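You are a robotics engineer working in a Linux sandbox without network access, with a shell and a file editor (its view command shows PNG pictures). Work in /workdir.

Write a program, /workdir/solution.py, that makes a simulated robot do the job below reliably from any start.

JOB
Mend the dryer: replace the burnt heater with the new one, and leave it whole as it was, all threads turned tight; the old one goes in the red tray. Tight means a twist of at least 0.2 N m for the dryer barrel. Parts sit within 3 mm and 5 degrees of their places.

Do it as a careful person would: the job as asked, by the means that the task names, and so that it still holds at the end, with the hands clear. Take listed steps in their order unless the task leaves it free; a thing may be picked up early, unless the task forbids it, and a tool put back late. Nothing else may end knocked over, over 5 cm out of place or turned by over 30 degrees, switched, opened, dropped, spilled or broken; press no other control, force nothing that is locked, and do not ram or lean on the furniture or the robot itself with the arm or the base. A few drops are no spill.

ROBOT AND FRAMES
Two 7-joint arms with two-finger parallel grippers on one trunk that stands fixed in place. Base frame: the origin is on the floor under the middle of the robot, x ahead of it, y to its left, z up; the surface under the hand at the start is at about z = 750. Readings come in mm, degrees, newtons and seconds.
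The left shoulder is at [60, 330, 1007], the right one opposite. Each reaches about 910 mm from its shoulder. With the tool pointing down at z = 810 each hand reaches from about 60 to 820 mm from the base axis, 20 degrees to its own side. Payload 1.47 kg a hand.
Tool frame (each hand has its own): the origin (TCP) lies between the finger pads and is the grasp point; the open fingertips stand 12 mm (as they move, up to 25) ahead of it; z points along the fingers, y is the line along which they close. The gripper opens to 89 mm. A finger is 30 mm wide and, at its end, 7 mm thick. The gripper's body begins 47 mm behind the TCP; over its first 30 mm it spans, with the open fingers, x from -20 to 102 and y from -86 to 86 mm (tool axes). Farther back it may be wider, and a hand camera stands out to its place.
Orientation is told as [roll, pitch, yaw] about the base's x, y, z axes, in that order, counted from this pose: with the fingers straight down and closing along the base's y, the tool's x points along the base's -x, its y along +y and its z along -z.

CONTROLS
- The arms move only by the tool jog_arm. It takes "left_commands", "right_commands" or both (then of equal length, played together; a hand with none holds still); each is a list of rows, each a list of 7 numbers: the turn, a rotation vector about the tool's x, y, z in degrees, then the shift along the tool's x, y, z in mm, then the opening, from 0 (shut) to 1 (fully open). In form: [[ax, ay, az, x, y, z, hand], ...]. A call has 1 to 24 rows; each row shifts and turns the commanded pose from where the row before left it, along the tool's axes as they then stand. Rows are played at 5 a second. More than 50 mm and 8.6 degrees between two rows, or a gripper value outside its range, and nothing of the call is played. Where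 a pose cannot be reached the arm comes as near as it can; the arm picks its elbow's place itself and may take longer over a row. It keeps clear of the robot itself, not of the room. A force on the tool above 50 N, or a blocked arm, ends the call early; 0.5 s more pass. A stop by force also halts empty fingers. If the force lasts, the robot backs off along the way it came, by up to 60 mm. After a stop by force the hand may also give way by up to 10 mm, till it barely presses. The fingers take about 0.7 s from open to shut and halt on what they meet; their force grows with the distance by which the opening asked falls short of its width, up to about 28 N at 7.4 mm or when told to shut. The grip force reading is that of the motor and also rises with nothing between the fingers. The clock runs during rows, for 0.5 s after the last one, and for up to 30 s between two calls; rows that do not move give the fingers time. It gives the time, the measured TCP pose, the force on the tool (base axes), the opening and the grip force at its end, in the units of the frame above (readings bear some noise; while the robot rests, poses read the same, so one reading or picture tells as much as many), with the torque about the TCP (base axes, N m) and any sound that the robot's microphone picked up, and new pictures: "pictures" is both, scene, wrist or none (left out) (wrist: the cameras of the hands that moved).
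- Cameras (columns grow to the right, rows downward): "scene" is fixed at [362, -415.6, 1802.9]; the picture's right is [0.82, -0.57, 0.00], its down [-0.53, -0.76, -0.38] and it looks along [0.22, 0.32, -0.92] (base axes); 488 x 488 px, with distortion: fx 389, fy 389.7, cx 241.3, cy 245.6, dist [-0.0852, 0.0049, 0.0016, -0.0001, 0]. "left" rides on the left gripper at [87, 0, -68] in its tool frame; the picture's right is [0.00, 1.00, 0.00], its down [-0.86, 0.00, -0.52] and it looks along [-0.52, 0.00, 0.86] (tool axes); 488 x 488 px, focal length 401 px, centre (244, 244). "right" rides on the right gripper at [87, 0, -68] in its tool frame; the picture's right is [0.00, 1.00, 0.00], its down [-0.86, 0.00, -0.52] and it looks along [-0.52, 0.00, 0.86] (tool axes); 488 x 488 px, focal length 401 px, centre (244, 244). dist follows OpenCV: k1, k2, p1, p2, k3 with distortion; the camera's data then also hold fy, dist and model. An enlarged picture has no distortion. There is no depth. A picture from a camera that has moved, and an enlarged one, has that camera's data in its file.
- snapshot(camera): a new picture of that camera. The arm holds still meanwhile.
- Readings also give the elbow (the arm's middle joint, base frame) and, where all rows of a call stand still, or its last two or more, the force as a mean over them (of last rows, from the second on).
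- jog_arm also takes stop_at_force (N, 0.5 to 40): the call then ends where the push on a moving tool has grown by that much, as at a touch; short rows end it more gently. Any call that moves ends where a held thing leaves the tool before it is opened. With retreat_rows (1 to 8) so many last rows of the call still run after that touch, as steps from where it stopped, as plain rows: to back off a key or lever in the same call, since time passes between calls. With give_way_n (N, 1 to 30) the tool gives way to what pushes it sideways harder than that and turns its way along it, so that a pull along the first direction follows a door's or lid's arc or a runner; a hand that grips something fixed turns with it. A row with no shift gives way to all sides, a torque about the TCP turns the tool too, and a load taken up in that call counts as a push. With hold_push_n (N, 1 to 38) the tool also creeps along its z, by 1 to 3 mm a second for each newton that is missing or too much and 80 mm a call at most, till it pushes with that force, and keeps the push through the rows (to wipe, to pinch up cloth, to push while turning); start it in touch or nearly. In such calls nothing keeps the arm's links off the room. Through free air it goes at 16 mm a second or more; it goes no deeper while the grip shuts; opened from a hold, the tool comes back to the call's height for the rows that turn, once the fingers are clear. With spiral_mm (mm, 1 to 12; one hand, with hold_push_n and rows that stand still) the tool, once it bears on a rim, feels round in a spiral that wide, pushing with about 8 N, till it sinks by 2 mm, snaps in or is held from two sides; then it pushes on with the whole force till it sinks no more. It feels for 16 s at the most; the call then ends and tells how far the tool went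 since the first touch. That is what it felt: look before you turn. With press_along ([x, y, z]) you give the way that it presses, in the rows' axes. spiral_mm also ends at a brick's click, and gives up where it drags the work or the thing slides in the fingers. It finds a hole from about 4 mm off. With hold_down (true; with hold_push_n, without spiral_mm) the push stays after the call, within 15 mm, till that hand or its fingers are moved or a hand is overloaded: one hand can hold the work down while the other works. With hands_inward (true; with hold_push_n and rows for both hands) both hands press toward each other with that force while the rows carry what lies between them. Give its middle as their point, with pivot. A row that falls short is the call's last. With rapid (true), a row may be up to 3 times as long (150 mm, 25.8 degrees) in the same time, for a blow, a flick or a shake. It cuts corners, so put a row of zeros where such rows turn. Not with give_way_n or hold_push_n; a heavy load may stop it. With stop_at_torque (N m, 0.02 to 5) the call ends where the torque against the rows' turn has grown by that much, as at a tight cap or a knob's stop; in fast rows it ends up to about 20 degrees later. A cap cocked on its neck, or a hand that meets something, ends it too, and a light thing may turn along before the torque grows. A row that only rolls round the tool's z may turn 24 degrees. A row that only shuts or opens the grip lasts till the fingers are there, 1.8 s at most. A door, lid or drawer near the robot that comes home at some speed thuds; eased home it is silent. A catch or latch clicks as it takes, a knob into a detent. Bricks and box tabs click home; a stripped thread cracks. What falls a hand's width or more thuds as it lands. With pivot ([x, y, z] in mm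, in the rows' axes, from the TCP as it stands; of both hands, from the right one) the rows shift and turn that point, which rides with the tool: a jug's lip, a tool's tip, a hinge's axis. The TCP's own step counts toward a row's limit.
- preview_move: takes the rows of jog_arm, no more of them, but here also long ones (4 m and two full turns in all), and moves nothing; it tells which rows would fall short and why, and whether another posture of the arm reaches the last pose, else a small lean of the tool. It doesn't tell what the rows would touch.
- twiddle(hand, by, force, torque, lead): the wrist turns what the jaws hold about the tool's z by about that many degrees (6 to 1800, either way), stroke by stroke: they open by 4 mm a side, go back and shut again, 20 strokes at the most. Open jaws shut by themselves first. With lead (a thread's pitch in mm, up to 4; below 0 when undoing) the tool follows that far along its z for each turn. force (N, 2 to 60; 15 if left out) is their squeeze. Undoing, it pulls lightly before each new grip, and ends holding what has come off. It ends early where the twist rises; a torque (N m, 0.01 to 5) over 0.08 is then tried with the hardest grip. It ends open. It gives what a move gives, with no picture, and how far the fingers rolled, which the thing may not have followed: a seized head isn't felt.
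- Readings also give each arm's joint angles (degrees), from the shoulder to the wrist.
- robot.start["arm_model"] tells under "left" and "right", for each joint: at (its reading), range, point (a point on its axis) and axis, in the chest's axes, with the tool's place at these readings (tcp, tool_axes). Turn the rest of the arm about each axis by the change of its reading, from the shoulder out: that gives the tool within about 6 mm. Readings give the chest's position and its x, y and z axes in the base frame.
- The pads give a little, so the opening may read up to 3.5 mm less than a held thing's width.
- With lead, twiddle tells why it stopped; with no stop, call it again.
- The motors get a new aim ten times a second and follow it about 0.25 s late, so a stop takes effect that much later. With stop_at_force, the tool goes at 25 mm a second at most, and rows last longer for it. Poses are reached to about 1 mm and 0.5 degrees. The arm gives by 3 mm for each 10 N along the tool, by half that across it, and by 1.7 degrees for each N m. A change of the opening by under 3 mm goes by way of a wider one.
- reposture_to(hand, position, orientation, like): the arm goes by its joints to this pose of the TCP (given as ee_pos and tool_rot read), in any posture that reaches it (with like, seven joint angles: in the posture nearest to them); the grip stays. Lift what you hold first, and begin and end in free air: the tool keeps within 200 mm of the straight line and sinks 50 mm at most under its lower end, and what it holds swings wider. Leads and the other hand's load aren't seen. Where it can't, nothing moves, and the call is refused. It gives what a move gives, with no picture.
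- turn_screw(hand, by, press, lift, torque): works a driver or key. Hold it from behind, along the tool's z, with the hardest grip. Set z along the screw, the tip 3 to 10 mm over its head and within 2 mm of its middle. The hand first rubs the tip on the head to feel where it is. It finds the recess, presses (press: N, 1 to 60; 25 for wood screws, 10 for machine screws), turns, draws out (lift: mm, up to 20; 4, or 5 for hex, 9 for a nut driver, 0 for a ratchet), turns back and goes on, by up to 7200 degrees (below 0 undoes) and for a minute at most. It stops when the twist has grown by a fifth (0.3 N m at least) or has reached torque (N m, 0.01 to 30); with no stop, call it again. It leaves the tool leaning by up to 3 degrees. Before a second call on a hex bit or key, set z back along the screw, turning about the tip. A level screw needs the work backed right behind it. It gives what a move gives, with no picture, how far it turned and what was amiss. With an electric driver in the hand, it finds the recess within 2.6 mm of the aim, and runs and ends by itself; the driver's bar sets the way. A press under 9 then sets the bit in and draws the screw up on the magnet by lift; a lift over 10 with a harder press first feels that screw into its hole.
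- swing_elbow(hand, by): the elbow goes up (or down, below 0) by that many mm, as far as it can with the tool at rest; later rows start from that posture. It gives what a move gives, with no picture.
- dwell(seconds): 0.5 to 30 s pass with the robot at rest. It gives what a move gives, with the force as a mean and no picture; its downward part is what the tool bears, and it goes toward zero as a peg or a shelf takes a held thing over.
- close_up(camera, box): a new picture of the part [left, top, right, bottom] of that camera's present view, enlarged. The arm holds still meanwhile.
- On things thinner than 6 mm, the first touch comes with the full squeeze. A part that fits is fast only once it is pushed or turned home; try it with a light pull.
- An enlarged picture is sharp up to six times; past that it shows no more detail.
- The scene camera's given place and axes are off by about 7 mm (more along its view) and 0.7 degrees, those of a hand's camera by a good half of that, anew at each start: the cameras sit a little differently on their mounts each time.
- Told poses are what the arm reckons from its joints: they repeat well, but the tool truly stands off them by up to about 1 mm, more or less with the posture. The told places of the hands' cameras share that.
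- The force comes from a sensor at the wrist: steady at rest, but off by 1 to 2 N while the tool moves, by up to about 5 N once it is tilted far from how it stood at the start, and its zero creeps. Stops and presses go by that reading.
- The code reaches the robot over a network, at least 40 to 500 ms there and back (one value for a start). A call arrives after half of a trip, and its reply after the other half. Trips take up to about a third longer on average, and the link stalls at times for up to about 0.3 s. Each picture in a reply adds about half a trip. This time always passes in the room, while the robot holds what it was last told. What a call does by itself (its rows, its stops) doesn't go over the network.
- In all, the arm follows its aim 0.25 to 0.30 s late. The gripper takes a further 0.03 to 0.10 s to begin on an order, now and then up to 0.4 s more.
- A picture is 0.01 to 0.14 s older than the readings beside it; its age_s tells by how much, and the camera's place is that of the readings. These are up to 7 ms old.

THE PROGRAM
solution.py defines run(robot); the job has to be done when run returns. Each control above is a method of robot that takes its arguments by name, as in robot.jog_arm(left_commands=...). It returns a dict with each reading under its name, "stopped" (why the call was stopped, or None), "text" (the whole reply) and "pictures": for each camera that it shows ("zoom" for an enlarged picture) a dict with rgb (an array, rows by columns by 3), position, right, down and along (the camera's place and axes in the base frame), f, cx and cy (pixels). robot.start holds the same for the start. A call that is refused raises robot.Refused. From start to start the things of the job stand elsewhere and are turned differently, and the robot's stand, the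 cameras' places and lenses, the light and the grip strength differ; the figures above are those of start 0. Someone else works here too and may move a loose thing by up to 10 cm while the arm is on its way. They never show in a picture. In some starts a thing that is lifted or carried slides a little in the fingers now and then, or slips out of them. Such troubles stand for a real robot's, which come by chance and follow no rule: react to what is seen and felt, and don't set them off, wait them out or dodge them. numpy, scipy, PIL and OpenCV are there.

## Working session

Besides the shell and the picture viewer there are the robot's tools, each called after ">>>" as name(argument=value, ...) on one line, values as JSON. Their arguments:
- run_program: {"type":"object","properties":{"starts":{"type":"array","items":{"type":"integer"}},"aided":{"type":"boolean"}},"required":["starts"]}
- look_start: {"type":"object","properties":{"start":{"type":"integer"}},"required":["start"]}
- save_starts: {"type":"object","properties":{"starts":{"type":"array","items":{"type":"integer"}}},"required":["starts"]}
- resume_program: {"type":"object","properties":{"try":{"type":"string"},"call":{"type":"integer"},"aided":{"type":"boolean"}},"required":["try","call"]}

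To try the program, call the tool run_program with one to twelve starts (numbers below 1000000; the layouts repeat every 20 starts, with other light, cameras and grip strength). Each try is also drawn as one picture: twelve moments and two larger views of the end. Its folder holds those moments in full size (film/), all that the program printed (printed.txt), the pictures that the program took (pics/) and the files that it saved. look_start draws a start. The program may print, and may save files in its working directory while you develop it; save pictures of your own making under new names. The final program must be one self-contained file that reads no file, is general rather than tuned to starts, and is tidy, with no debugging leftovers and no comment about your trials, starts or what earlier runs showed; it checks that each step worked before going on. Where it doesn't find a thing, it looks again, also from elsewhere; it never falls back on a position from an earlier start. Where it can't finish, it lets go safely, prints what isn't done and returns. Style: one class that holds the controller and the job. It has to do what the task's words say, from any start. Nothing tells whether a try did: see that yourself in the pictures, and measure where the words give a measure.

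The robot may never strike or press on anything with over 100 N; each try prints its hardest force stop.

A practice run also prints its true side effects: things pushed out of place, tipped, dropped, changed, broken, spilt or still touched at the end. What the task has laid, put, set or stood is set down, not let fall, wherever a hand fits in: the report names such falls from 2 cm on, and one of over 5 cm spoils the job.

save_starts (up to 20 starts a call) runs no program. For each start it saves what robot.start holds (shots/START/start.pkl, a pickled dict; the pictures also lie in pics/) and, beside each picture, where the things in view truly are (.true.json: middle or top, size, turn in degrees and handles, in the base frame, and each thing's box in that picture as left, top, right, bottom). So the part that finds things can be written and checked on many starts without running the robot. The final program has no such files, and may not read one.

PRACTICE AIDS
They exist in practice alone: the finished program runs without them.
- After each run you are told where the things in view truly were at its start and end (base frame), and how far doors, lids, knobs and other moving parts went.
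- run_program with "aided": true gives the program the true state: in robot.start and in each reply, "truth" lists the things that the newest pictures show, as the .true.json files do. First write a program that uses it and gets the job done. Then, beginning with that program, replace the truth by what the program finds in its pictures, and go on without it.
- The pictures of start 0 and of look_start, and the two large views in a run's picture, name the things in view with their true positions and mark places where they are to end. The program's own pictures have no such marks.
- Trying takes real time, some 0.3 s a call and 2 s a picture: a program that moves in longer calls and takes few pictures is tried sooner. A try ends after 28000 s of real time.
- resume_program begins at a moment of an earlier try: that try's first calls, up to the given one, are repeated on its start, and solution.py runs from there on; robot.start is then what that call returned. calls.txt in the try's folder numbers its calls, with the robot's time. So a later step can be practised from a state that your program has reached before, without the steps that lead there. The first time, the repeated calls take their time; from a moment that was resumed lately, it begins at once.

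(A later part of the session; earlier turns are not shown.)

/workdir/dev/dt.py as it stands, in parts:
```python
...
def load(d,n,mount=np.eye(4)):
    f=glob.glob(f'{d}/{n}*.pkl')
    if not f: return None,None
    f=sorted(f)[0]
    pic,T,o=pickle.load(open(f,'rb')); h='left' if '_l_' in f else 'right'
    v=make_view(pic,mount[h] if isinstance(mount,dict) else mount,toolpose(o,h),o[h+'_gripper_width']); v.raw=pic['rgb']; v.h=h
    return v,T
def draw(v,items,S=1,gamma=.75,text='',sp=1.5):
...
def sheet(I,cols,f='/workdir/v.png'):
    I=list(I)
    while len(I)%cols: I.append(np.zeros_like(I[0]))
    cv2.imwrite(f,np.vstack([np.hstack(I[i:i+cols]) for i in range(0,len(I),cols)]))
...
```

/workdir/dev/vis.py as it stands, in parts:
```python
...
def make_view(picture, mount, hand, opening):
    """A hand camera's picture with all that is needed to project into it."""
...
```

```bash
cd /workdir/runs; grep -v '^ *\.' 013_start0/log.txt | cut -c1-170
```

```text
> find_things call 0
 > rest left call 0
 > search right barrel (530 0) 804.00 call 1
  ~ find_standing v2 barrel <478.6 14.6 800.9 0.0 0.0 0.0> sup 0.64 err [-1.4 -0.4 -3.1] ttilt 0 tyaw -90.0
 < search <478.6 14.6 800.9 0.0 0.0 0.0> 
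 > calibrate right barrel <478.6 14.6 804.0 0.0 0.0 0.0> call 6
  ~ find_standing v4 barrel <478.9 14.7 801.3 0.0 0.0 0.0> sup 0.69 err [-1.1 -0.3 -2.7] ttilt 0 tyaw -90.0
  ~ find_standing v4 barrel <478.8 14.7 801.5 0.0 0.0 0.0> sup 0.70 err [-1.2 -0.3 -2.5] ttilt 0 tyaw -90.0
  ~ find_standing v4 barrel <467.2 18.6 816.7 0.0 0.0 0.0> sup 0.35 err [-12.8   3.6  12.7] ttilt 0 tyaw -90.0
  ~ find_standing v5 barrel <479.4 14.5 801.5 0.0 0.0 0.0> sup 0.69 err [-0.6 -0.5 -2.5] ttilt 0 tyaw -90.0
  ~ find_standing v5 barrel <479.3 14.5 801.6 0.0 0.0 0.0> sup 0.70 err [-0.7 -0.5 -2.4] ttilt 0 tyaw -90.0
  ~ find_standing v5 barrel <474.8 18.0 809.4 0.0 0.0 0.0> sup 0.34 err [-5.2  3.   5.4] ttilt 0 tyaw -90.0
  ~ find_standing v6 barrel <479.4 15.8 801.2 0.0 0.0 0.0> sup 0.60 err [-0.6  0.8 -2.8] ttilt 0 tyaw -90.0
  ~ find_standing v6 barrel <479.4 15.9 801.3 0.0 0.0 0.0> sup 0.61 err [-0.6  0.9 -2.7] ttilt 0 tyaw -90.0
  ~ find_standing v6 barrel <485.5 26.6 810.6 0.0 0.0 0.0> sup 0.29 err [ 5.5 11.6  6.6] ttilt 0 tyaw -90.0
  ~ find_standing v7 barrel <480.4 15.6 801.6 0.0 0.0 0.0> sup 0.66 err [ 0.4  0.6 -2.4] ttilt 0 tyaw -90.0
  ~ find_standing v7 barrel <480.5 15.5 801.7 0.0 0.0 0.0> sup 0.66 err [ 0.5  0.5 -2.3] ttilt 0 tyaw -90.0
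  ~ find_standing v7 barrel <481.1 15.2 805.7 0.0 0.0 0.0> sup 0.41 err [1.1 0.2 1.7] ttilt 0 tyaw -90.0
 < calibrate <479.8 15.3 804.0 0.0 0.0 0.0> <0.3 0.6 -2.0 -0.4 0.2 0.1>
 > search right red tray [ 519.8 -234.7] 750.00 call 16
 < search <550.7 -239.4 750.0 0.0 0.0 83.4> 
 > search left new heater [519.8 295.3] 750.00 call 21
  ~ find_standing v10 new heater <502.6 194.4 750.7 15.3 -2.1 -28.6> sup 0.82 err [-5.3  4.1 -5.1] ttilt 15 tyaw -28.0
 < search <502.6 194.4 750.7 15.3 -2.1 -28.6> 
 > rest left call 25
> take_off_barrel call 26
 > free_spot right barrel call 26
 < free_spot [ 394.8 -234.7  750. ] 
 > on_dryer right barrel call 29
  > inspect right barrel <479.8 15.3 804.0 0.0 0.0 0.0> call 29
   ~ find_standing v12 barrel <480.0 15.6 804.1 0.0 0.0 0.0> sup 0.75 err [0.  0.6 0.1] ttilt 0 tyaw -90.0
  < inspect <480.0 15.6 804.1 0.0 0.0 0.0> 
 < on_dryer <480.0 15.6 804.1 0.0 0.0 0.0> 
 > close_on right barrel <480.0 15.6 804.1 0.0 0.0 0.0> <480.0 15.6 880.1 0.0 0.0 124.0> call 32
  ~ find_held v13 barrel <480.3 16.3 804.4 0.6 0.0 0.0> sup 0.80 err [0.3 0.9 0.4] ttilt 0 tyaw -90.0
  > grip right barrel call 41
 > grip right barrel call 49
 > grip right barrel call 57
 > grip right barrel call 65
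 > grip right barrel call 73
 > comes_free right call 76
  > load right call 77
  < load ([ 0.  -0.1 -0.9] [0.02 0.   0.01]) 
 < comes_free True 
 > lift_off right 882.00 call 78
  > check_grasp right call 79
   ~ find_held v14 barrel <480.0 15.3 913.1 -0.3 0.3 20.2> sup 0.93 err [ 0.2  0.5 -0.9] ttilt 0 tyaw -69.0
  < check_grasp <480.0 15.3 913.1 -0.3 0.3 20.2> 
 > set_down right [ 394.8 -234.7  750. ] call 80
  > carry_over right <394.8 -234.7 750.0 0.0 0.0 0.0> True call 80
   > check_grasp right call 82
    ~ find_held v15 barrel <394.7 -235.2 795.8 -0.0 -0.1 -0.0> sup 0.92 err [-0.3 -0.2 -1.2] ttilt 0 tyaw -89.0
   < check_grasp <394.7 -235.2 795.8 -0.0 -0.1 -0.0> 
  < carry_over <394.8 -234.7 750.0 0.0 0.0 0.0> 
  > load right call 85
  < load ([-0.3  0.  -0.3] [ 0.   -0.01  0.01]) 
  > check_grasp right call 86
   ~ find_held v16 barrel <395.3 -234.4 750.1 0.1 0.4 -0.1> sup 0.91 err [-0.4  0.5  0. ] ttilt 0 tyaw -89.0
  < check_grasp <395.3 -234.4 750.1 0.1 0.4 -0.1> 
> take_off_shield call 89
 > free_spot right heat shield call 89
 < free_spot [ 379.8 -369.7  750. ] 
 > on_dryer right heat shield call 93
  > inspect right heat shield <479.8 15.3 817.0 0.0 0.0 0.0> call 93
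   ~ find_standing v18 heat shield <479.9 15.2 816.0 0.0 0.0 0.6> sup 0.87 err [-0.1  0.2 -0.5] ttilt 0 tyaw -89.0
  < inspect <479.9 15.2 816.0 0.0 0.0 0.6> 
 < on_dryer <479.9 15.2 816.0 0.0 0.0 0.6> 
 > close_on right heat shield <479.9 15.2 816.0 0.0 0.0 0.6> <479.9 15.2 854.0 0.0 0.0 -19.4> call 96
  ~ find_held v19 heat shield <479.4 15.6 817.2 -0.0 0.2 -1.4> sup 0.86 err [-0.5  0.6  0.7] ttilt 0 tyaw -89.0
  > grip right heat shield call 104
 > lift_off right 862.00 call 108
  > check_grasp right call 109
   ~ find_held v21 heat shield <480.2 15.8 893.7 -0.2 0.9 -0.6> sup 0.83 err [ 0.6 -0.  -0.8] ttilt 0 tyaw -89.0
  < check_grasp <480.2 15.8 893.7 -0.2 0.9 -0.6> 
 > set_down right [ 379.8 -369.7  750. ] call 110
  > carry_over right <379.8 -369.7 750.0 0.0 0.0 0.0> True call 110
   > check_grasp right call 112
    ~ find_held v22 heat shield <376.8 -369.8 790.9 0.5 0.1 -8.3> sup 0.82 err [-0.1 -0.   0.4] ttilt 2 tyaw -94.0
   < check_grasp <376.8 -369.8 790.9 0.5 0.1 -8.3> 
  < carry_over <379.8 -369.7 750.0 -0.0 0.0 0.0> 
  > load right call 115
  < load ([ 0.3 -0.1  0. ] [0.02 0.04 0.01]) 
  > check_grasp right call 116
   ~ find_held v23 heat shield <380.8 -370.3 750.6 -0.3 0.2 -0.5> sup 0.85 err [-0.1 -0.2  0.1] ttilt 2 tyaw -85.0
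  < check_grasp <380.8 -370.3 750.6 -0.3 0.2 -0.5> 
> discard_burnt_heater call 119
 > search right red tray [ 550.7 -239.4] 750.00 call 119
 < search <550.8 -239.6 750.0 0.0 0.0 83.3> 
 > on_dryer right burnt heater call 123
  > inspect right burnt heater <479.8 15.3 814.0 0.0 0.0 0.0> call 123
   ~ find_standing v25 burnt heater <479.7 15.5 814.3 0.0 0.0 -30.2> sup 0.75 err [-0.3  0.5  0.3] ttilt 0 tyaw -88.0
  < inspect <479.7 15.5 814.3 0.0 0.0 -30.2> 
 < on_dryer <479.7 15.5 814.3 0.0 0.0 -30.2> 
 > close_on right burnt heater <479.7 15.5 814.3 0.0 0.0 -30.2> <479.7 15.5 851.3 0.0 0.0 -0.2> call 126
  ~ find_held v26 burnt heater <479.3 15.4 815.0 -0.1 -0.5 -29.9> sup 0.88 err [-0.9  0.5  1. ] ttilt 0 tyaw -88.0
  > grip right burnt heater call 134
 > lift_off right 828.00 call 135
  > check_grasp right call 136
   ~ find_held v27 burnt heater <478.8 15.5 857.4 -0.2 -1.1 -29.4> sup 0.92 err [-0.7  0.6  1.4] ttilt 0 tyaw -88.0
  < check_grasp <478.8 15.5 857.4 -0.2 -1.1 -29.4> 
 > set_down right [ 550.8 -239.6  754. ] call 137
  > carry_over right <550.8 -239.6 754.0 0.0 0.0 0.0> True call 137
   > check_grasp right call 140
    ~ find_held v28 burnt heater <551.4 -240.5 799.6 0.0 -0.0 -44.9> sup 0.93 err [-0.6  0.5  0.6] ttilt 1 tyaw -104.0
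   < check_grasp <551.4 -240.5 799.6 0.0 -0.0 -44.9> 
  < carry_over <550.8 -239.6 754.0 -0.0 -0.0 -50.0> 
  > load right call 143
  < load ([-0.1 -0.1  0.5] [-0.02  0.01  0.01]) 
  > check_grasp right call 144
   ~ find_held v29 burnt heater <551.4 -240.1 755.4 0.3 0.8 -47.2> sup 0.91 err [-0.3  0.7  0.4] ttilt 1 tyaw -106.0
  < check_grasp <551.4 -240.1 755.4 0.3 0.8 -47.2> 
 > inspect right burnt heater <551.4 -240.1 755.4 0.0 0.0 -47.2> call 147
  ~ find_standing v30 burnt heater <551.8 -240.4 755.2 0.0 0.0 -47.3> sup 0.77 err [-0.2  0.6  1.2] ttilt 0 tyaw -106.0
 < inspect <551.8 -240.4 755.2 0.0 0.0 -47.3> 
 > rest right call 149
> fit_new_heater call 151
 > calibrate left dryer body <479.8 15.3 814.0 0.0 0.0 -89.9> call 151
  ~ find_standing v31 dryer body <476.4 19.2 807.4 0.0 0.0 -89.5> sup 0.89 
  ~ find_standing v31 dryer body <475.6 18.8 809.4 0.0 0.0 -89.6> sup 0.89 
  ~ find_standing v31 dryer body <473.6 18.0 814.6 0.0 0.0 -89.6> sup 0.59 
  ~ find_standing v32 dryer body <476.5 18.7 807.8 0.0 0.0 -89.6> sup 0.89 
  ~ find_standing v32 dryer body <475.8 18.4 809.0 0.0 0.0 -89.7> sup 0.89 
  ~ find_standing v32 dryer body <467.3 16.5 823.2 0.0 0.0 -89.5> sup 0.32 
  ~ find_standing v33 dryer body <477.5 11.8 808.0 0.0 0.0 -89.5> sup 0.92 
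  ~ find_standing v33 dryer body <478.0 11.2 809.2 0.0 0.0 -89.6> sup 0.92 
  ~ find_standing v33 dryer body <478.8 10.1 811.4 0.0 0.0 -89.5> sup 0.74 
  ~ find_standing v34 dryer body <483.9 14.5 807.7 0.0 0.0 -89.5> sup 0.88 
  ~ find_standing v34 dryer body <484.4 15.2 808.9 0.0 0.0 -89.6> sup 0.88 
  ~ find_standing v34 dryer body <489.5 25.5 822.0 0.0 0.0 -101.1> sup 0.33 
 < calibrate <479.7 15.7 814.0 0.0 0.0 -89.4> <-3.4 4.7 -4.0 -0.1 -0.2 -0.1>
 > pick_from_desk left new heater call 161
  > inspect left new heater <502.6 194.4 750.7 15.3 -2.1 -28.6> True call 161
   ~ find_standing v35 new heater <506.9 190.3 757.0 15.0 -2.2 -28.5> sup 0.77 err [-1.1  0.1  1.1] ttilt 15 tyaw -28.0
   ~ find_standing v36 new heater <506.8 190.2 757.1 15.1 -2.3 -28.6> sup 0.75 err [-1.1 -0.   1.2] ttilt 15 tyaw -28.0
  < inspect <506.8 190.2 757.1 15.1 -2.3 -28.6> 
  > close_on left new heater <506.8 190.2 757.1 15.1 -2.3 -28.6> <505.3 180.6 792.8 15.1 -2.3 1.4> call 168
   ~ find_held v37 new heater <507.0 190.4 756.8 15.0 -2.2 -28.4> sup 0.74 err [-0.9  0.2  1. ] ttilt 15 tyaw -28.0
   > grip left new heater call 176
  > check_grasp left call 178
   ~ find_held v38 new heater <507.0 191.4 795.6 14.9 -1.9 -28.8> sup 0.76 err [-0.8  0.2  0.8] ttilt 15 tyaw -28.0
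  < check_grasp <507.0 191.4 795.6 14.9 -1.9 -28.8> 
 > fit_on left <479.7 15.7 814.0 0.0 0.0 -89.9> call 179
  > carry_over left <479.7 15.7 814.0 0.0 0.0 -89.9> False call 179
   > check_grasp left call 182
    ~ find_held v39 new heater <480.6 15.7 860.3 0.1 -0.1 -29.8> sup 0.81 err [-0.4  0.6  0.3] ttilt 1 tyaw -30.0
   < check_grasp <480.6 15.7 860.3 0.1 -0.1 -29.8> 
  < carry_over <479.7 15.7 814.0 -0.0 -0.0 -29.9> 
  > check_grasp left call 188
   ~ find_held v40 new heater <479.8 15.2 839.4 0.1 -0.2 -29.9> sup 0.83 err [-0.3  0.1  0.4] ttilt 1 tyaw -30.0
  < check_grasp <479.8 15.2 839.4 0.1 -0.2 -29.9> 
  > load left call 193
  < load ([-0.1 -0.2 -0.2] [ 0.04 -0.01 -0.01]) 
  > load left call 195
  < load ([0.2 0.1 0.2] [ 0.01  0.04 -0.01]) 
  > check_grasp left call 196
   ~ find_held v41 new heater <479.9 15.7 814.8 0.0 -0.6 -30.1> sup 0.87 err [-0.3  0.7  0.8] ttilt 1 tyaw -30.0
  < check_grasp <479.9 15.7 814.8 0.0 -0.6 -30.1> 
 < fit_on <479.9 15.7 814.8 0.0 -0.6 -30.1> 
 > press_home left call 197
 > on_dryer left new heater call 201
  > inspect left new heater <479.8 15.3 814.0 0.0 0.0 0.0> call 201
   ~ find_standing v42 new heater <479.9 15.6 814.6 0.0 0.0 -30.1> sup 0.78 err [-0.1  0.6  0.6] ttilt 0 tyaw -30.0
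  < inspect <479.9 15.6 814.6 0.0 0.0 -30.1> 
 < on_dryer <479.9 15.6 814.6 0.0 0.0 -30.1> 
 > rest left call 203
> refit_shield call 205
 > on_dryer right new heater call 205
  > inspect right new heater <479.8 15.3 814.0 0.0 0.0 0.0> call 205
   ~ find_standing v43 new heater <480.4 15.4 813.8 0.0 0.0 -30.1> sup 0.77 err [ 0.4  0.4 -0.2] ttilt 0 tyaw -30.0
  < inspect <480.4 15.4 813.8 0.0 0.0 -30.1> 
 < on_dryer <480.4 15.4 813.8 0.0 0.0 -30.1> 
 > pick_from_desk right heat shield call 208
  > inspect right heat shield <380.8 -370.3 750.6 0.0 0.0 -0.5> False call 208
   ~ find_standing v44 heat shield <380.9 -370.2 749.5 0.0 0.0 -1.0> sup 0.78 err [-0.1 -0.2  0. ] ttilt 0 tyaw -86.0
  < inspect <380.9 -370.2 749.5 0.0 0.0 -1.0> 
  > close_on right heat shield <380.9 -370.2 749.5 0.0 0.0 -1.0> <380.9 -370.2 787.5 0.0 0.0 -21.0> call 212
   ~ find_held v45 heat shield <380.2 -369.5 750.1 0.4 0.4 -2.9> sup 0.88 err [-0.6  0.3  0.6] ttilt 0 tyaw -86.0
   > grip right heat shield call 220
  > check_grasp right call 222
   ~ find_held v46 heat shield <379.8 -370.4 789.7 0.6 0.9 -2.7> sup 0.83 err [ 0.2  0.3 -0.8] ttilt 0 tyaw -86.0
  < check_grasp <379.8 -370.4 789.7 0.6 0.9 -2.7> 
 > fit_on right <480.4 15.4 816.8 0.0 0.0 0.6> call 223
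  > carry_over right <480.4 15.4 816.8 0.0 0.0 0.6> False call 223
   > check_grasp right call 225
    ~ find_held v47 heat shield <481.5 15.0 893.3 0.0 0.0 0.7> sup 0.83 err [ 0.5 -0.  -0.2] ttilt 1 tyaw -83.0
   < check_grasp <481.5 15.0 893.3 0.0 0.0 0.7> 
  < carry_over <480.4 15.4 816.8 0.0 0.0 0.6> 
  > check_grasp right call 231
   ~ find_held v48 heat shield <480.7 15.2 873.6 0.0 -0.0 2.2> sup 0.79 err [-0.3  0.1  0.1] ttilt 1 tyaw -83.0
  < check_grasp <480.7 15.2 873.6 0.0 -0.0 2.2> 
  > load right call 236
  < load ([0.1 0.2 0. ] [-0.04  0.01  0.  ]) 
  > load right call 239
  < load ([ 0.   0.1 -0.3] [-0.03  0.    0.  ]) 
  > check_grasp right call 240
   ~ find_held v49 heat shield <478.9 15.9 816.4 0.1 0.6 -0.3> sup 0.74 err [ 0.2 -0.1 -1.1] ttilt 1 tyaw -84.0
  < check_grasp <478.9 15.9 816.4 0.1 0.6 -0.3> 
 < fit_on <478.9 15.9 816.4 0.1 0.6 -0.3> 
 > press_home right call 241
> refit_barrel call 245
 > on_dryer right heat shield call 245
  > inspect right heat shield <479.8 15.3 817.0 0.0 0.0 0.0> call 245
   ~ find_standing v50 heat shield <479.1 15.7 817.0 0.0 0.0 0.4> sup 0.77 err [ 0.1 -0.3  0.5] ttilt 0 tyaw -84.0
  < inspect <479.1 15.7 817.0 0.0 0.0 0.4> 
 < on_dryer <479.1 15.7 817.0 0.0 0.0 0.4> 
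 > pick_from_desk right barrel call 247
  > inspect right barrel <395.3 -234.4 750.1 0.0 0.0 -0.1> False call 247
   ~ find_standing v51 barrel <395.4 -233.9 749.7 0.0 0.0 -0.1> sup 0.87 err [-0.6  1.1 -0.3] ttilt 0 tyaw -89.0
  < inspect <395.4 -233.9 749.7 0.0 0.0 -0.1> 
  > close_on right barrel <395.4 -233.9 749.7 0.0 0.0 -0.1> <395.4 -233.9 825.7 0.0 0.0 -20.1> call 251
   ~ find_held v52 barrel <395.4 -234.2 750.1 0.1 0.4 -0.1> sup 0.91 err [-0.3  0.7  0.1] ttilt 0 tyaw -89.0
   > grip right barrel call 256
  > check_grasp right call 258
   ~ find_held v53 barrel <395.0 -233.6 789.8 0.2 0.5 -0.1> sup 0.89 err [ 0.4  0.2 -0.2] ttilt 0 tyaw -89.0
  < check_grasp <395.0 -233.6 789.8 0.2 0.5 -0.1> 
 > fit_on right <479.1 15.7 810.0 0.0 0.0 0.0> 2.60 call 259
  > carry_over right <479.1 15.7 810.0 0.0 0.0 0.0> False call 259
   > check_grasp right call 261
    ~ find_held v54 barrel <480.2 15.1 913.3 -0.1 -0.3 -0.1> sup 0.92 err [-0.   0.1 -0.7] ttilt 0 tyaw -89.0
   < check_grasp <480.2 15.1 913.3 -0.1 -0.3 -0.1> 
  < carry_over <479.1 15.7 810.0 0.0 -0.0 -0.0> 
  > check_grasp right call 267
   ~ find_held v55 barrel <478.9 15.6 894.5 -0.1 0.3 -0.1> sup 0.92 err [ 0.1  0.7 -0.5] ttilt 0 tyaw -89.0
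  < check_grasp <478.9 15.6 894.5 -0.1 0.3 -0.1> 
  > load right call 272
  < load ([ 0.1  0.4 -0.7] [-0.08  0.01  0.  ]) 
  > load right call 274
  < load ([-0.1  0.3 -0.4] [-0.04 -0.03  0.  ]) 
  > check_grasp right call 275
   ~ find_held v56 barrel <478.6 16.4 870.8 0.7 1.1 0.0> sup 0.85 err [ 0.5 -0.2 -1.2] ttilt 1 tyaw -89.0
  < check_grasp <478.6 16.4 870.8 0.7 1.1 0.0> 
  > feel_ledge right ([ 0.1  0.4 -0.7] [-0.08  0.01  0.  ]) call 276
   > load right call 277
   < load ([ 0.   0.5 -0.7] [-0.08  0.    0.  ]) 
  < feel_ledge [0. 0. 0.] 
  > load right call 285
  < load ([-0.2  0.2  0.5] [-0.1   0.01  0.  ]) 
  > check_grasp right call 286
   ~ find_held v57 barrel <480.0 15.8 809.3 0.2 0.0 -0.0> sup 0.73 err [ 0.1  0.7 -0.7] ttilt 0 tyaw -89.0
  < check_grasp <480.0 15.8 809.3 0.2 0.0 -0.0> 
 < fit_on <480.0 15.8 809.3 0.2 0.0 -0.0> 
 > tighten right <480.0 15.8 809.3 0.2 0.0 -0.0> call 287
  > grip right barrel call 295
  > grip right barrel call 304
  > grip right barrel call 313
  > grip right barrel call 322
  > load right call 325
  < load ([2.4 0.1 0. ] [ 0.01 -0.19  0.01]) 
  > load right call 327
  < load ([ 1.7 -0.8 -0.1] [-0.1  -0.09  0.04]) 
  > load right call 329
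  < load ([ 0.9 -0.3  0. ] [-0.01 -0.02  0.2 ]) 
  > load right call 331
  < load ([ 2.1 -0.7  0.1] [-0.09 -0.1   0.26]) 
  > load right call 333
  < load ([1.3 1.6 0.1] [ 0.05 -0.12  0.23]) 
  > load right call 335
  < load ([1.1 0.8 0.5] [-0.1   0.02  0.28]) 
  > load right call 337
  < load ([ 1.1  0.2 -0.3] [-0.07 -0.09  0.32]) 
  > load right call 339
  < load ([1.7 0.2 2.3] [-0.02 -0.06  0.34]) 
  > load right call 341
  < load ([1.6 0.4 2.7] [-0.07 -0.07  0.34]) 
  > load right call 343
  < load ([3.5 1.2 0.2] [ 0.04 -0.2   0.65]) 
 > on_dryer right barrel call 346
  > inspect right barrel <479.8 15.3 804.0 0.0 0.0 0.0> call 346
   ~ find_standing v58 barrel <480.3 15.5 804.2 0.0 0.0 0.0> sup 0.74 err [-0.7  0.5  0.2] ttilt 0 tyaw -90.0
  < inspect <480.3 15.5 804.2 0.0 0.0 0.0> 
 < on_dryer <480.3 15.5 804.2 0.0 0.0 0.0> 
> rest right call 351
cpu 31.473403392
```

```bash
cd /workdir/runs; tail -60 013_start1/log.txt | cut -c1-200; cat 013_start5/log.txt | cut -c1-200
```

```text
  .83 t161 r n4 394.4 -336.0 851.1 | 0.1 0.0 -19.9 F 0.1 -0.2 -0.6 M 0.02 0.02 0.0 w 56.8 J7 -110  
  .84 t165 r n17 395.5 -336.1 826.1 | 0.0 0.0 -19.9 F 0.1 -0.3 0.1 M 0.0 0.03 0.0 w 56.8 J7 -110 STOP stopped in row 16 (right hand): the force on the tool changed by as much as was asked; the 
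  > load right call 84
  < load ([ 0.  -0.4  0. ] [-0.01  0.03  0.  ]) 
  > check_grasp right call 85
   ~ find_held v16 barrel <394.8 -336.3 750.0 0.1 -0.1 0.1> sup 0.96 err [-1.3 -0.4  0. ] ttilt 0 tyaw -90.0
  < check_grasp <394.8 -336.3 750.0 0.1 -0.1 0.1> 
  .87 t169 r n2 395.5 -336.1 826.1 | 0.0 0.0 -20.5 F 0.2 0.0 -0.1 M 0.0 0.03 0.0 w 74.8 J7 -109  
  .88 t172 r n7 395.5 -335.6 911.5 | 0.0 0.0 -20.5 F 0.2 0.0 -0.1 M 0.0 0.03 0.0 w 74.8 J7 -112  
> take_off_shield call 88
 > free_spot right heat shield call 88
  .89 t173 r n4 395.4 -335.1 938.5 | 0.0 0.0 -20.5 F 0.3 0.1 -0.2 M -0.01 0.04 0.0 w 74.8 J7 -112  
  .90 t176 r n8 304.0 -300.9 1090.0 | -0.3 0.0 -20.0 F 0.2 -0.2 -0.1 M 0.02 0.03 0.0 w 74.8 J7 -106  
  .91 t178 r n2 304.0 -300.9 1089.9 | -0.3 0.0 -20.0 F 0.2 0.0 0.0 M 0.0 0.04 -0.01 w 88.8 J7 -106  
 < free_spot [ 394.6 -486.1  750. ] 
 > on_dryer right heat shield call 92
  > inspect right heat shield <479.6 -86.1 817.0 0.0 0.0 0.0> call 92
   .93 t181 r n10 478.6 -85.8 939.7 | 0.1 0.1 -19.9 F 0.2 0.1 0.2 M -0.01 0.03 0.0 w 88.8 J7 -102  
   .94 t183 r n3 479.6 -85.5 926.9 | 0.2 0.1 -19.9 F 0.4 -0.2 0.0 M 0.03 0.06 0.0 w 88.8 J7 -102  
   ~ find_standing v18 heat shield <479.0 -86.8 816.7 0.0 0.0 0.5> sup 0.85 err [-1.  -0.8  0.2] ttilt 0 tyaw -90.0
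  < inspect <479.0 -86.8 816.7 0.0 0.0 0.5> 
 < on_dryer <479.0 -86.8 816.7 0.0 0.0 0.5> 
 > close_on right heat shield <479.0 -86.8 816.7 0.0 0.0 0.5> <479.0 -86.8 854.7 0.0 0.0 -19.5> call 95
  .96 t185 r n3 478.6 -87.8 911.6 | -0.2 -0.3 -19.4 F 0.3 -0.1 0.0 M 0.02 0.03 0.0 w 88.8 J7 -102  
  .97 t186 r n2 478.6 -87.8 911.7 | -0.2 -0.3 -19.4 F 0.3 -0.1 0.1 M 0.01 0.04 0.0 w 70.8 J7 -102  
  .98 t190 r n13 479.9 -86.3 861.0 | 0.1 0.1 -19.4 F 0.1 0.0 0.0 M 0.01 0.01 0.0 w 70.8 J7 -99  
  .99 t192 r n3 478.7 -86.6 854.5 | 0.1 0.1 -19.4 F 0.2 0.0 0.1 M -0.01 0.03 0.0 w 70.8 J7 -98  
  .100 t193 r n3 478.7 -86.5 854.7 | -0.2 -0.3 -19.9 F 0.2 -0.1 0.1 M 0.01 0.03 0.0 w 70.8 J7 -98  
  .101 t195 r n3 479.1 -87.8 854.7 | 0.1 0.1 -19.4 F 0.3 0.1 0.1 M -0.01 0.04 -0.01 w 70.8 J7 -99  
  .102 t196 r n3 479.6 -86.5 854.5 | 0.1 0.1 -19.4 F 0.3 0.0 0.1 M -0.01 0.05 -0.01 w 70.8 J7 -98  
  ~ find_held v19 heat shield <479.2 -86.6 817.5 0.0 -0.1 -14.5> sup 0.85 err [-0.9 -0.6  1. ] ttilt 0 tyaw -90.0
  > grip right heat shield call 103
   .104 t200 r n2 479.6 -86.5 854.3 | 0.1 0.1 -19.4 F 0.4 -0.1 0.0 M 0.03 0.06 0.0 w 46.4 J7 -98  
 .105 t202 r n7 479.4 -86.4 862.5 | 0.1 0.1 -19.4 F 0.3 0.0 -0.8 M 0.0 0.05 0.0 w 46.4 J7 -99  
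 > lift_off right 862.00 call 107
  .108 t209 r n11 479.4 -86.6 932.3 | 0.1 0.1 -19.4 F 0.3 0.0 -0.3 M 0.0 0.05 -0.01 w 46.8 J7 -102  
  > check_grasp right call 108
   ~ find_held v21 heat shield <481.5 -87.6 873.4 -0.2 -0.9 0.1> sup 0.67 err [ 1.1 -2.5 56.9] ttilt 0 tyaw -95.0
  < check_grasp <481.5 -87.6 873.4 -0.2 -0.9 0.1> 
  .110 t212 r n5 479.4 -86.6 952.2 | 0.1 0.1 -19.4 F 0.2 -0.2 -0.3 M 0.04 0.03 0.0 w 46.8 J7 -103  
  > check_grasp right call 110
   ~ find_held v22 heat shield <479.1 -86.1 894.3 0.7 0.2 -0.2> sup 0.68 err [-0.8 -1.4 77.8] ttilt 0 tyaw -95.0
  < check_grasp <479.1 -86.1 894.3 0.7 0.2 -0.2> 
 > set_down right [ 394.6 -486.1  750. ] call 111
  > carry_over right <394.6 -486.1 750.0 0.0 0.0 0.0> True call 111
   .112 t217 r n13 393.0 -485.4 952.8 | -0.5 -0.3 -19.5 F 0.5 -0.1 0.0 M 0.01 0.08 -0.01 w 46.8 J7 -139  
   .113 t219 r n6 394.4 -485.7 852.6 | -0.5 -0.3 -19.5 F 0.1 0.0 -0.2 M -0.01 0.02 0.0 w 46.8 J7 -136  
   > check_grasp right call 113
    ~ find_held v23 heat shield <394.8 -486.4 794.7 -0.4 -0.2 -0.2> sup 0.69 
   < check_grasp <394.8 -486.4 794.7 -0.4 -0.2 -0.2> 
  < carry_over <394.6 -486.1 750.0 0.0 0.0 0.0> 
  .115 t222 r n4 394.1 -485.5 832.9 | -0.1 0.0 -19.0 F -0.1 -0.1 -0.3 M 0.02 -0.01 0.0 w 46.8 J7 -136  
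  .116 t226 r n17 394.6 -485.4 800.9 | -0.1 0.0 -19.5 F 0.2 0.0 -0.3 M 0.0 0.03 0.0 w 46.8 J7 -135  
  > check_grasp right call 116
   ~ find_held v24 heat shield <393.3 -484.7 743.8 0.6 0.6 -0.5> sup 0.69 
  < check_grasp <393.3 -484.7 743.8 0.6 0.6 -0.5> 
  .118 t230 r n7 394.5 -485.7 840.4 | -0.1 0.0 -19.5 F 0.1 0.1 -0.4 M -0.01 0.01 0.0 w 46.8 J7 -136  
 ! set_down RuntimeError('the heat shield found no footing')
! take_off_shield RuntimeError('the heat shield found no footing')
cpu 11.186159611999999
> find_things call 0
 > rest left call 0
  .1 t3 l n12 399.6 420.6 1080.0 | -0.2 0.1 19.9 F 0.0 0.2 -0.1 M -0.04 0.01 -0.01 w 88.8 J7 -150  
 > search right barrel (530 0) 804.00 call 1
  .2 t5 r n8 440.2 35.3 1090.0 | -0.2 0.2 -20.0 F -0.4 0.0 0.0 M -0.01 -0.05 0.0 w 88.8 J7 -118  
  .3 t6 r n2 440.2 35.1 1090.1 | -0.2 0.2 -19.9 F -0.4 0.2 0.1 M -0.03 -0.07 0.0 w 88.8 J7 -118  
  ~ find_standing v2 barrel <625.3 19.3 817.0 0.0 0.0 0.0> sup 0.77 err [-4.7  4.3 13. ] ttilt 0 tyaw -90.0
 < search <625.3 19.3 817.0 0.0 0.0 0.0> 
 > calibrate right barrel <625.3 19.3 804.0 0.0 0.0 0.0> call 6
 ! calibrate RuntimeError("a place is out of the right arm's reach")
! find_things RuntimeError("a place is out of the right arm's reach")
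cpu 1.986061954
```

```bash
cd /workdir/dev; cat > lv.py <<'EOF'
import pickle,sys,cv2,numpy as np
sys.path.insert(0,'/workdir/dev')
from dt import *
def views(d):
    V={}
    f=open(f'/workdir/runs/{d}/views.pkl','rb')
    while True:
        try: n,pic,mount,hand,op,T=pickle.load(f)
        except EOFError: break
        pic['rgb']=cv2.imdecode(pic['rgb'],1)
        v=make_view(pic,mount,hand,op); v.raw=pic['rgb']; v.T=T; v.n=n; v.pic=pic; v.mount=mount; V[n]=v
    return V
def fits(d):
    F=[]; f=open(f'/workdir/runs/{d}/fits.pkl','rb')
    while True:
        try: F.append(pickle.load(f))
        except EOFError: return F
import vis
SH={s.name:s for s in vars(vis).values() if isinstance(s,SimpleNamespace) and hasattr(s,'rings') and s is not vis.SLEEVE}
if __name__=='__main__':
    d=sys.argv[1]; V=views(d); F=fits(d)
    ns=[int(a) for a in sys.argv[2].split(',')]
    I=[]
    for n in ns:
        ff=[f for f in F if f[0]==n and f[2] in SH]
        ff=sorted(ff,key=lambda f:-f[4])[:1]
        I.append(draw(V[n],[(SH[f[2]],f[3]) for f in ff] if len(sys.argv)<4 else [],text='v%d %s'%(n,' '.join('%.2f'%f[4] for f in ff))))
    sheet(I,min(3,len(I)))
EOF
python lv.py 013_start1 18,19,20,21,22,23 raw; sed -n '/take_off_shield call/,/lift_off/p' ../runs/013_start0/log.txt | cut -c1-150 | tail -12; sed -n '/> tighten/,/on_dryer/p' ../runs/013_start0/log.txt | grep '^ *\.' | cut -c1-150
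```

```text
  .97 t194 r n3 480.1 15.3 911.2 | 0.2 0.4 -19.4 F 0.1 -0.2 0.1 M 0.03 0.0 0.01 w 88.7 J7 -132  
  .98 t196 r n2 480.1 15.3 911.3 | 0.2 0.4 -19.4 F 0.0 -0.2 -0.3 M 0.02 -0.01 0.0 w 70.7 J7 -132  
  .99 t199 r n13 479.5 15.3 860.9 | 0.0 -0.1 -19.4 F 0.0 0.1 0.3 M -0.01 0.0 0.02 w 70.7 J7 -133  
  .100 t201 r n3 480.2 14.9 853.8 | 0.0 -0.1 -19.4 F 0.2 -0.1 0.1 M 0.01 0.04 0.01 w 70.7 J7 -134  
  .101 t202 r n3 480.1 14.9 853.8 | 0.0 -0.1 -19.4 F 0.0 -0.5 0.1 M 0.07 0.0 0.02 w 70.7 J7 -134  
  .102 t204 r n3 479.2 15.9 853.9 | 0.0 -0.1 -19.4 F 0.3 0.0 0.0 M -0.01 0.05 0.01 w 70.7 J7 -134  
  .103 t206 r n3 480.3 15.2 853.9 | 0.0 -0.1 -19.4 F 0.2 0.3 0.0 M -0.05 0.03 0.02 w 70.7 J7 -134  
  ~ find_held v19 heat shield <479.4 15.6 817.2 -0.0 0.2 -1.4> sup 0.86 err [-0.5  0.6  0.7] ttilt 0 tyaw -89.0
  > grip right heat shield call 104
   .105 t209 r n2 480.4 15.0 854.0 | 0.0 0.3 -19.4 F 0.1 -0.3 -0.3 M 0.02 0.01 0.01 w 46.4 J7 -134  
 .106 t211 r n7 480.3 15.6 861.9 | 0.1 0.3 -19.4 F -0.1 0.0 -0.6 M -0.01 -0.02 0.01 w 46.4 J7 -134  
 > lift_off right 862.00 call 108
  .288 t568 r n3 478.6 15.6 886.4 | 0.0 -1.2 -19.7 F 0.4 0.0 2.7 M -0.17 -0.01 0.02 w 56.8 J7 -126  
  .289 t570 r n9 478.4 16.2 885.7 | -0.5 0.9 124.3 F 0.5 -0.8 0.9 M -0.12 0.1 0.0 w 56.8 J7 77  
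  .290 t572 r n2 478.2 15.9 884.9 | -0.7 1.0 124.4 F -0.1 0.7 -0.2 M -0.12 -0.01 0.01 w 74.8 J7 77  
  .291 t575 r n9 478.9 16.0 885.0 | 0.3 -1.1 -19.8 F -0.3 0.4 0.2 M -0.07 -0.05 0.01 w 74.8 J7 -126  
  .292 t576 r n3 478.6 15.9 884.8 | -0.2 0.1 -20.0 F -0.1 0.2 0.1 M -0.03 -0.02 0.01 w 74.8 J7 -126  
  .293 t578 r n3 478.1 14.7 885.8 | -0.2 0.1 -20.0 F -0.1 0.2 -0.1 M -0.03 -0.02 0.01 w 74.8 J7 -126  
  .294 t580 r n3 478.9 15.9 885.1 | 0.3 -0.1 -20.0 F 0.1 0.2 0.1 M -0.02 0.02 0.01 w 74.8 J7 -126  
  .295 t581 r n3 479.8 15.4 884.7 | -0.2 0.1 -20.0 F -0.2 0.1 -0.2 M -0.02 -0.03 0.0 w 74.8 J7 -126  
   .296 t583 r n2 479.8 15.4 884.8 | -0.2 0.1 -20.0 F -0.5 0.2 0.0 M -0.03 -0.07 0.0 w 55.9 J7 -126  
  .297 t585 r n3 479.8 15.5 884.8 | -0.2 0.1 -20.1 F -0.6 -0.2 2.5 M -0.06 -0.02 0.0 w 55.9 J7 -126  
  .298 t588 r n9 480.0 15.7 884.3 | -0.2 0.0 123.8 F 1.3 0.8 0.0 M 0.14 -0.14 -0.05 w 55.9 J7 76  
  .299 t589 r n2 479.0 15.0 883.9 | 0.1 0.1 123.9 F -0.1 0.3 -0.1 M -0.06 -0.02 0.01 w 75.1 J7 76  
  .300 t592 r n10 479.1 15.4 884.2 | -0.2 -0.1 -19.9 F -0.4 -0.2 0.2 M 0.02 -0.07 0.01 w 75.1 J7 -126  
  .301 t594 r n3 478.8 15.5 884.1 | -0.2 -0.2 -20.1 F 0.0 0.4 0.0 M -0.07 0.0 0.01 w 75.1 J7 -126  
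  .302 t596 r n3 478.8 15.4 884.2 | 0.4 0.1 -20.1 F 0.0 0.4 0.5 M -0.07 -0.01 0.01 w 75.1 J7 -126  
  .303 t597 r n3 479.1 15.5 883.3 | -0.1 0.3 -20.1 F -0.6 0.2 0.2 M -0.03 -0.1 0.0 w 75.1 J7 -126  
  .304 t599 r n3 479.0 15.4 884.1 | -0.2 -0.2 -20.1 F -0.2 0.4 0.0 M -0.07 -0.03 -0.01 w 75.1 J7 -126  
   .305 t600 r n2 479.1 15.6 884.3 | -0.3 -0.2 -20.1 F -0.6 0.6 0.1 M -0.06 -0.1 0.0 w 56.8 J7 -125  
  .306 t602 r n3 479.1 15.6 884.2 | -0.3 -0.2 -20.1 F -1.0 0.3 2.5 M -0.08 -0.1 0.0 w 56.8 J7 -125  
  .307 t605 r n9 479.7 16.1 883.6 | -0.3 0.1 123.8 F 1.9 -0.4 2.2 M 0.07 -0.16 0.01 w 56.8 J7 77  
  .308 t607 r n2 478.7 15.7 883.1 | -0.3 0.1 124.3 F -0.3 0.1 -0.1 M -0.02 -0.05 0.0 w 74.8 J7 76  
  .309 t609 r n9 478.2 15.9 883.0 | 0.0 -0.3 -19.7 F -0.2 0.7 -0.2 M -0.1 -0.02 0.0 w 74.8 J7 -126  
  .310 t611 r n3 479.5 15.5 883.0 | 0.1 0.2 -20.6 F 0.2 0.2 0.3 M -0.03 0.03 0.0 w 74.8 J7 -126  
  .311 t613 r n3 478.5 15.8 883.0 | 0.0 -0.3 -20.0 F -0.2 0.2 0.1 M -0.03 -0.04 0.0 w 74.8 J7 -126  
  .312 t614 r n3 478.6 14.4 882.0 | 0.1 0.2 -20.1 F -0.3 0.3 -0.1 M -0.05 -0.05 0.0 w 74.8 J7 -126  
  .313 t616 r n3 478.5 15.9 882.9 | 0.1 0.2 -20.1 F 0.0 0.2 0.1 M -0.02 -0.01 0.0 w 74.8 J7 -126  
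   .314 t618 r n2 478.4 16.0 883.4 | -0.3 -0.2 -19.9 F -0.5 0.2 -0.2 M -0.05 -0.04 0.0 w 55.9 J7 -126  
  .315 t620 r n3 478.4 16.0 883.4 | -0.3 -0.1 -19.9 F -0.8 0.2 2.3 M -0.09 -0.03 0.0 w 55.9 J7 -126  
  .316 t622 r n9 480.0 15.7 882.7 | -0.1 0.4 124.1 F 1.1 -0.7 2.6 M 0.08 -0.23 0.01 w 55.9 J7 76  
  .317 t624 r n2 479.1 16.2 881.9 | 0.1 -0.1 124.1 F -0.3 0.7 -0.1 M -0.1 -0.04 0.0 w 75.1 J7 76  
  .318 t627 r n9 478.6 16.5 881.6 | -0.2 -0.2 -19.5 F -0.4 0.1 0.1 M -0.01 -0.05 -0.01 w 75.1 J7 -126  
  .319 t629 r n3 479.2 14.8 881.7 | -0.1 0.3 -20.4 F -0.2 0.3 -0.1 M -0.03 -0.03 0.0 w 75.1 J7 -126  
  .320 t630 r n3 478.6 16.2 881.8 | 0.3 -0.3 -19.9 F -0.1 0.2 0.2 M -0.02 -0.01 0.0 w 75.1 J7 -125  
  .321 t632 r n3 479.1 14.7 882.1 | -0.1 0.3 -19.9 F -0.2 0.3 0.1 M -0.05 -0.03 0.0 w 75.1 J7 -126  
  .322 t634 r n3 478.8 16.1 880.6 | -0.2 -0.2 -20.4 F -0.5 0.4 0.3 M -0.07 -0.08 0.01 w 75.1 J7 -125  
   .323 t635 r n2 478.7 15.5 880.8 | -0.1 -0.3 -20.4 F -0.8 -0.4 0.1 M 0.01 -0.08 0.0 w 56.8 J7 -125  
  .324 t637 r n3 478.7 15.5 880.8 | 0.0 -0.3 -20.4 F -1.3 -0.8 2.5 M 0.02 -0.08 0.0 w 56.8 J7 -125  
  .325 t640 r n8 479.2 15.5 880.3 | -0.1 0.2 153.8 F 2.0 0.2 -0.3 M 0.01 -0.24 0.04 w 56.8 J7 50  
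  .327 t642 r n1 478.9 16.0 880.5 | -0.2 0.4 146.0 F 2.0 -0.9 -0.2 M -0.04 -0.1 0.1 w 56.8 J7 56  
  .329 t645 r n1 479.2 16.0 880.4 | -0.1 0.1 138.3 F 2.5 -1.2 0.2 M -0.01 -0.15 0.22 w 56.8 J7 63  
  .331 t648 r n1 479.4 15.9 880.4 | -0.2 0.0 132.3 F 1.5 -0.7 0.0 M -0.06 -0.09 0.27 w 56.8 J7 69  
  .333 t651 r n1 478.9 16.5 880.5 | -0.2 0.1 128.5 F 1.3 0.7 -0.1 M -0.01 -0.15 0.27 w 56.4 J7 72  
  .335 t654 r n1 479.3 16.2 880.5 | 0.1 0.1 123.9 F 1.0 1.2 0.5 M -0.06 0.05 0.3 w 55.9 J7 76  
  .337 t656 r n1 479.6 15.9 880.5 | 0.0 0.1 121.1 F 0.9 0.3 -0.1 M 0.0 -0.06 0.36 w 55.9 J7 79  
  .339 t659 r n1 479.6 15.9 880.5 | 0.0 0.1 119.4 F 1.5 0.7 1.0 M -0.06 -0.09 0.36 w 55.9 J7 80  
  .341 t662 r n1 479.1 15.9 880.5 | -0.2 0.1 117.2 F 2.6 1.6 0.6 M -0.07 -0.18 0.36 w 55.9 J7 83  
  .343 t665 r n1 478.9 16.5 880.5 | -0.4 0.1 115.8 F 3.3 1.6 0.1 M 0.01 -0.18 0.68 w 55.9 J7 84  
 .345 t668 r n2 478.5 16.0 880.1 | 0.0 0.3 114.8 F -0.3 0.1 0.0 M -0.03 -0.05 0.01 w 75.1 J7 85  
 .346 t670 r n7 478.4 15.5 964.5 | 0.0 0.3 114.8 F -0.2 0.4 0.0 M -0.06 -0.04 -0.01 w 75.1 J7 89  
```

View /workdir/v.png

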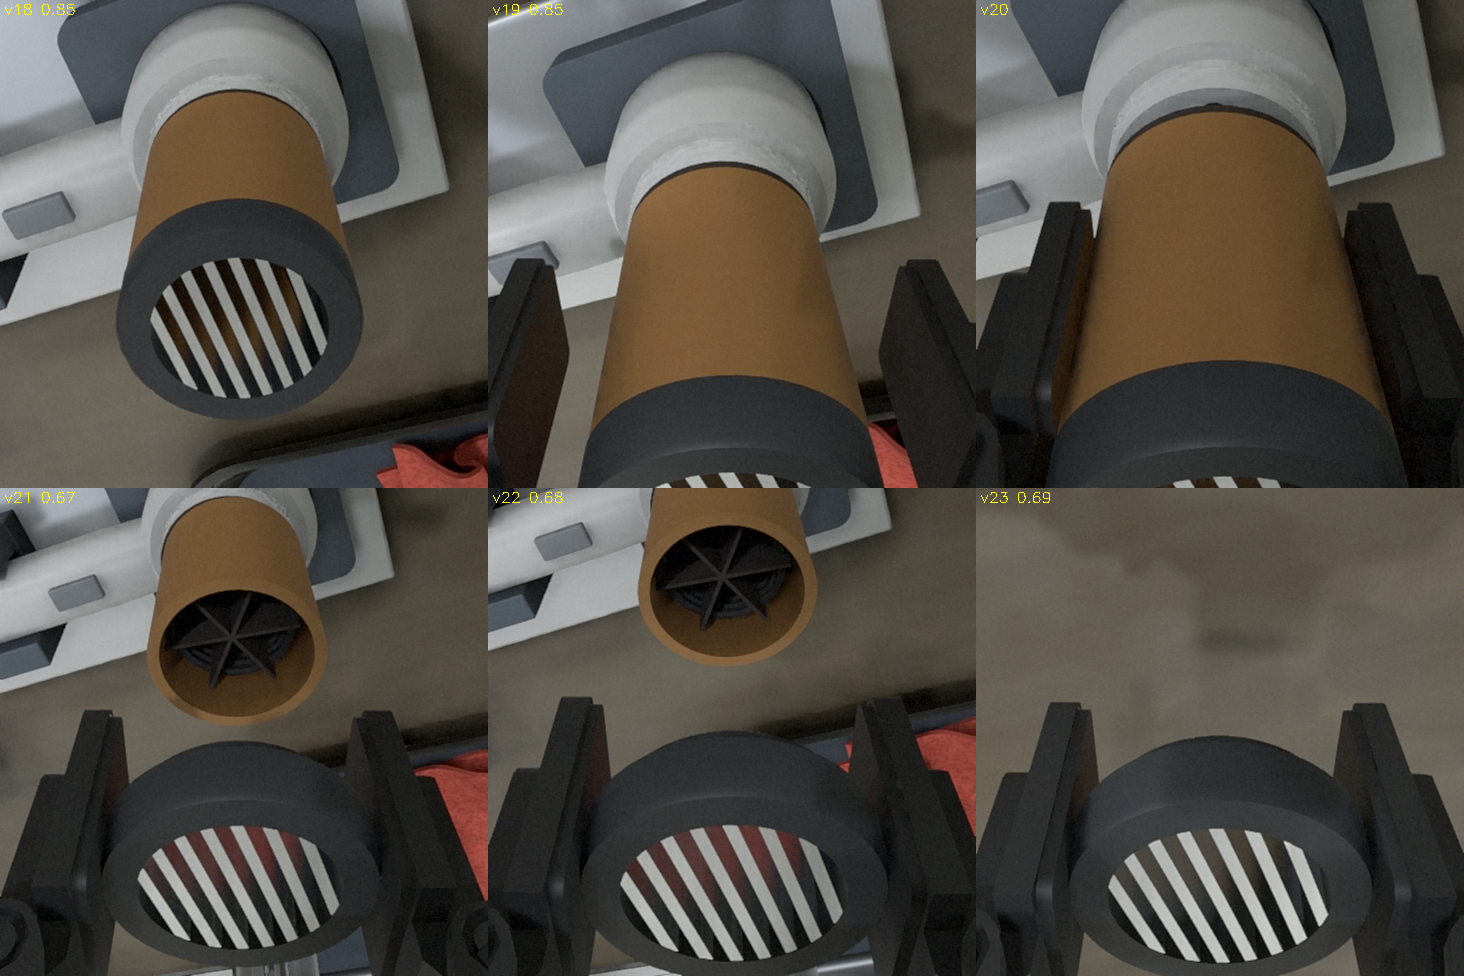

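```bash
cd /workdir; python - <<'EOF'
import json,glob,numpy as np
for s in range(20):
    T={}
    for f in glob.glob(f'shots/{s}/**/*.true.json',recursive=True):
        j=json.load(open(f)); 
        for t in (j['things'] if isinstance(j,dict) else j):
            if 'centre' in t: T[t['name']]=t
    d=np.array(T['dryer barrel']['centre']); h=np.array(T['new heater']['centre']); tr=np.array(T['red tray']['centre']) if 'red tray' in T else None
    print(s,d[:2],'R %.0f L %.0f'%(np.hypot(d[0]-60,d[1]+330),np.hypot(d[0]-60,d[1]-330)),'heater',h,'L %.0f'%np.hypot(h[0]-60,h[1]-330),'tray',tr[:2],'R %.0f'%np.hypot(tr[0]-60,tr[1]+330))
    if s==0: print({k:(v.get('size')) for k,v in T.items()})
EOF
head -5 runs/013_start0/calls.txt | cut -c1-200; grep -n "^34[2-5]" runs/013_start0/calls.txt | cut -c1-200
```

```text
0 [480.  15.] R 544 L 525 heater [507. 184. 779.] L 470 tray [ 551. -240.] R 499
{'new heater': [47.0, 45.0, 48.0], 'front grille': [47.0, 47.0, 16.0], 'dryer barrel': [57.0, 56.0, 90.0], 'dryer nozzle': [56.0, 55.0, 34.0], 'spare dryer body': [183.0, 66.0, 70.0], 'dryer jig': [210.0, 120.0, 50.0], 'red tray': [140.0, 110.0, 30.0], 'heater board': [110.0, 110.0, 8.0], 'spray trigger': None}
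1 [480. -85.] R 486 L 590 heater [571. 146. 782.] L 543 tray [ 548. -334.] R 488
2 [480. -35.] R 513 L 556 heater [418.  86. 774.] L 433 tray [ 551. -298.] R 492
1 3.4 s jog_arm
2 6.3 s jog_arm
3 7.7 s jog_arm
4 8.2 s close_up
5 10.4 s close_up
342:342 663.4 s dwell
343:343 664.7 s jog_arm
344:344 666.2 s dwell
345:345 667.8 s jog_armTraceback (most recent call last):
  File "<stdin>", line 9, in <module>
TypeError: 'NoneType' object is not subscriptable
```

```bash
cd /workdir; python - <<'EOF'
import json,glob,numpy as np
for s in range(20):
    T={}
    for f in glob.glob(f'shots/{s}/**/*.true.json',recursive=True):
        j=json.load(open(f)); 
        for t in (j['things'] if isinstance(j,dict) else j):
            if 'centre' in t: T[t['name']]=t
    d=np.array(T['dryer jig']['centre'])+[0,45,0]; h=np.array(T['new heater']['centre']) if 'new heater' in T else np.zeros(3); tr=np.array(T['red tray']['centre']) if 'red tray' in T else np.zeros(3)
    print(s,d[:2],'R %.0f L %.0f'%(np.hypot(d[0]-60,d[1]+330),np.hypot(d[0]-60,d[1]-330)),'heater',h,'L %.0f'%np.hypot(h[0]-60,h[1]-330),'tray',tr[:2],'R %.0f'%np.hypot(tr[0]-60,tr[1]+330))
EOF
cat > solution.py <<'EOF'
def run(robot):
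    for i in range(14):
        o=robot.jog_arm(right_commands=[[0,0,1.5,0,0,0,0]])
        o2=robot.dwell(seconds=0.5)
        ex=[l[:140] for l in (o['text']+'\n'+o2['text']).split('\n') if not l.startswith(('left_','right_','chest','clock','truth')) and l.strip()]
        print(o2['right_tool_rot'][2],o['right_moment'][2],o2['right_moment'][2],ex)
EOF
```

```text
0 [480.  15.] R 544 L 525 heater [507. 184. 779.] L 470 tray [ 551. -240.] R 499
1 [480. -85.] R 486 L 590 heater [571. 146. 782.] L 543 tray [ 548. -334.] R 488
2 [480. -35.] R 513 L 556 heater [418.  86. 774.] L 433 tray [ 551. -298.] R 492Traceback (most recent call last):
  File "<stdin>", line 8, in <module>
KeyError: 'dryer jig'
```

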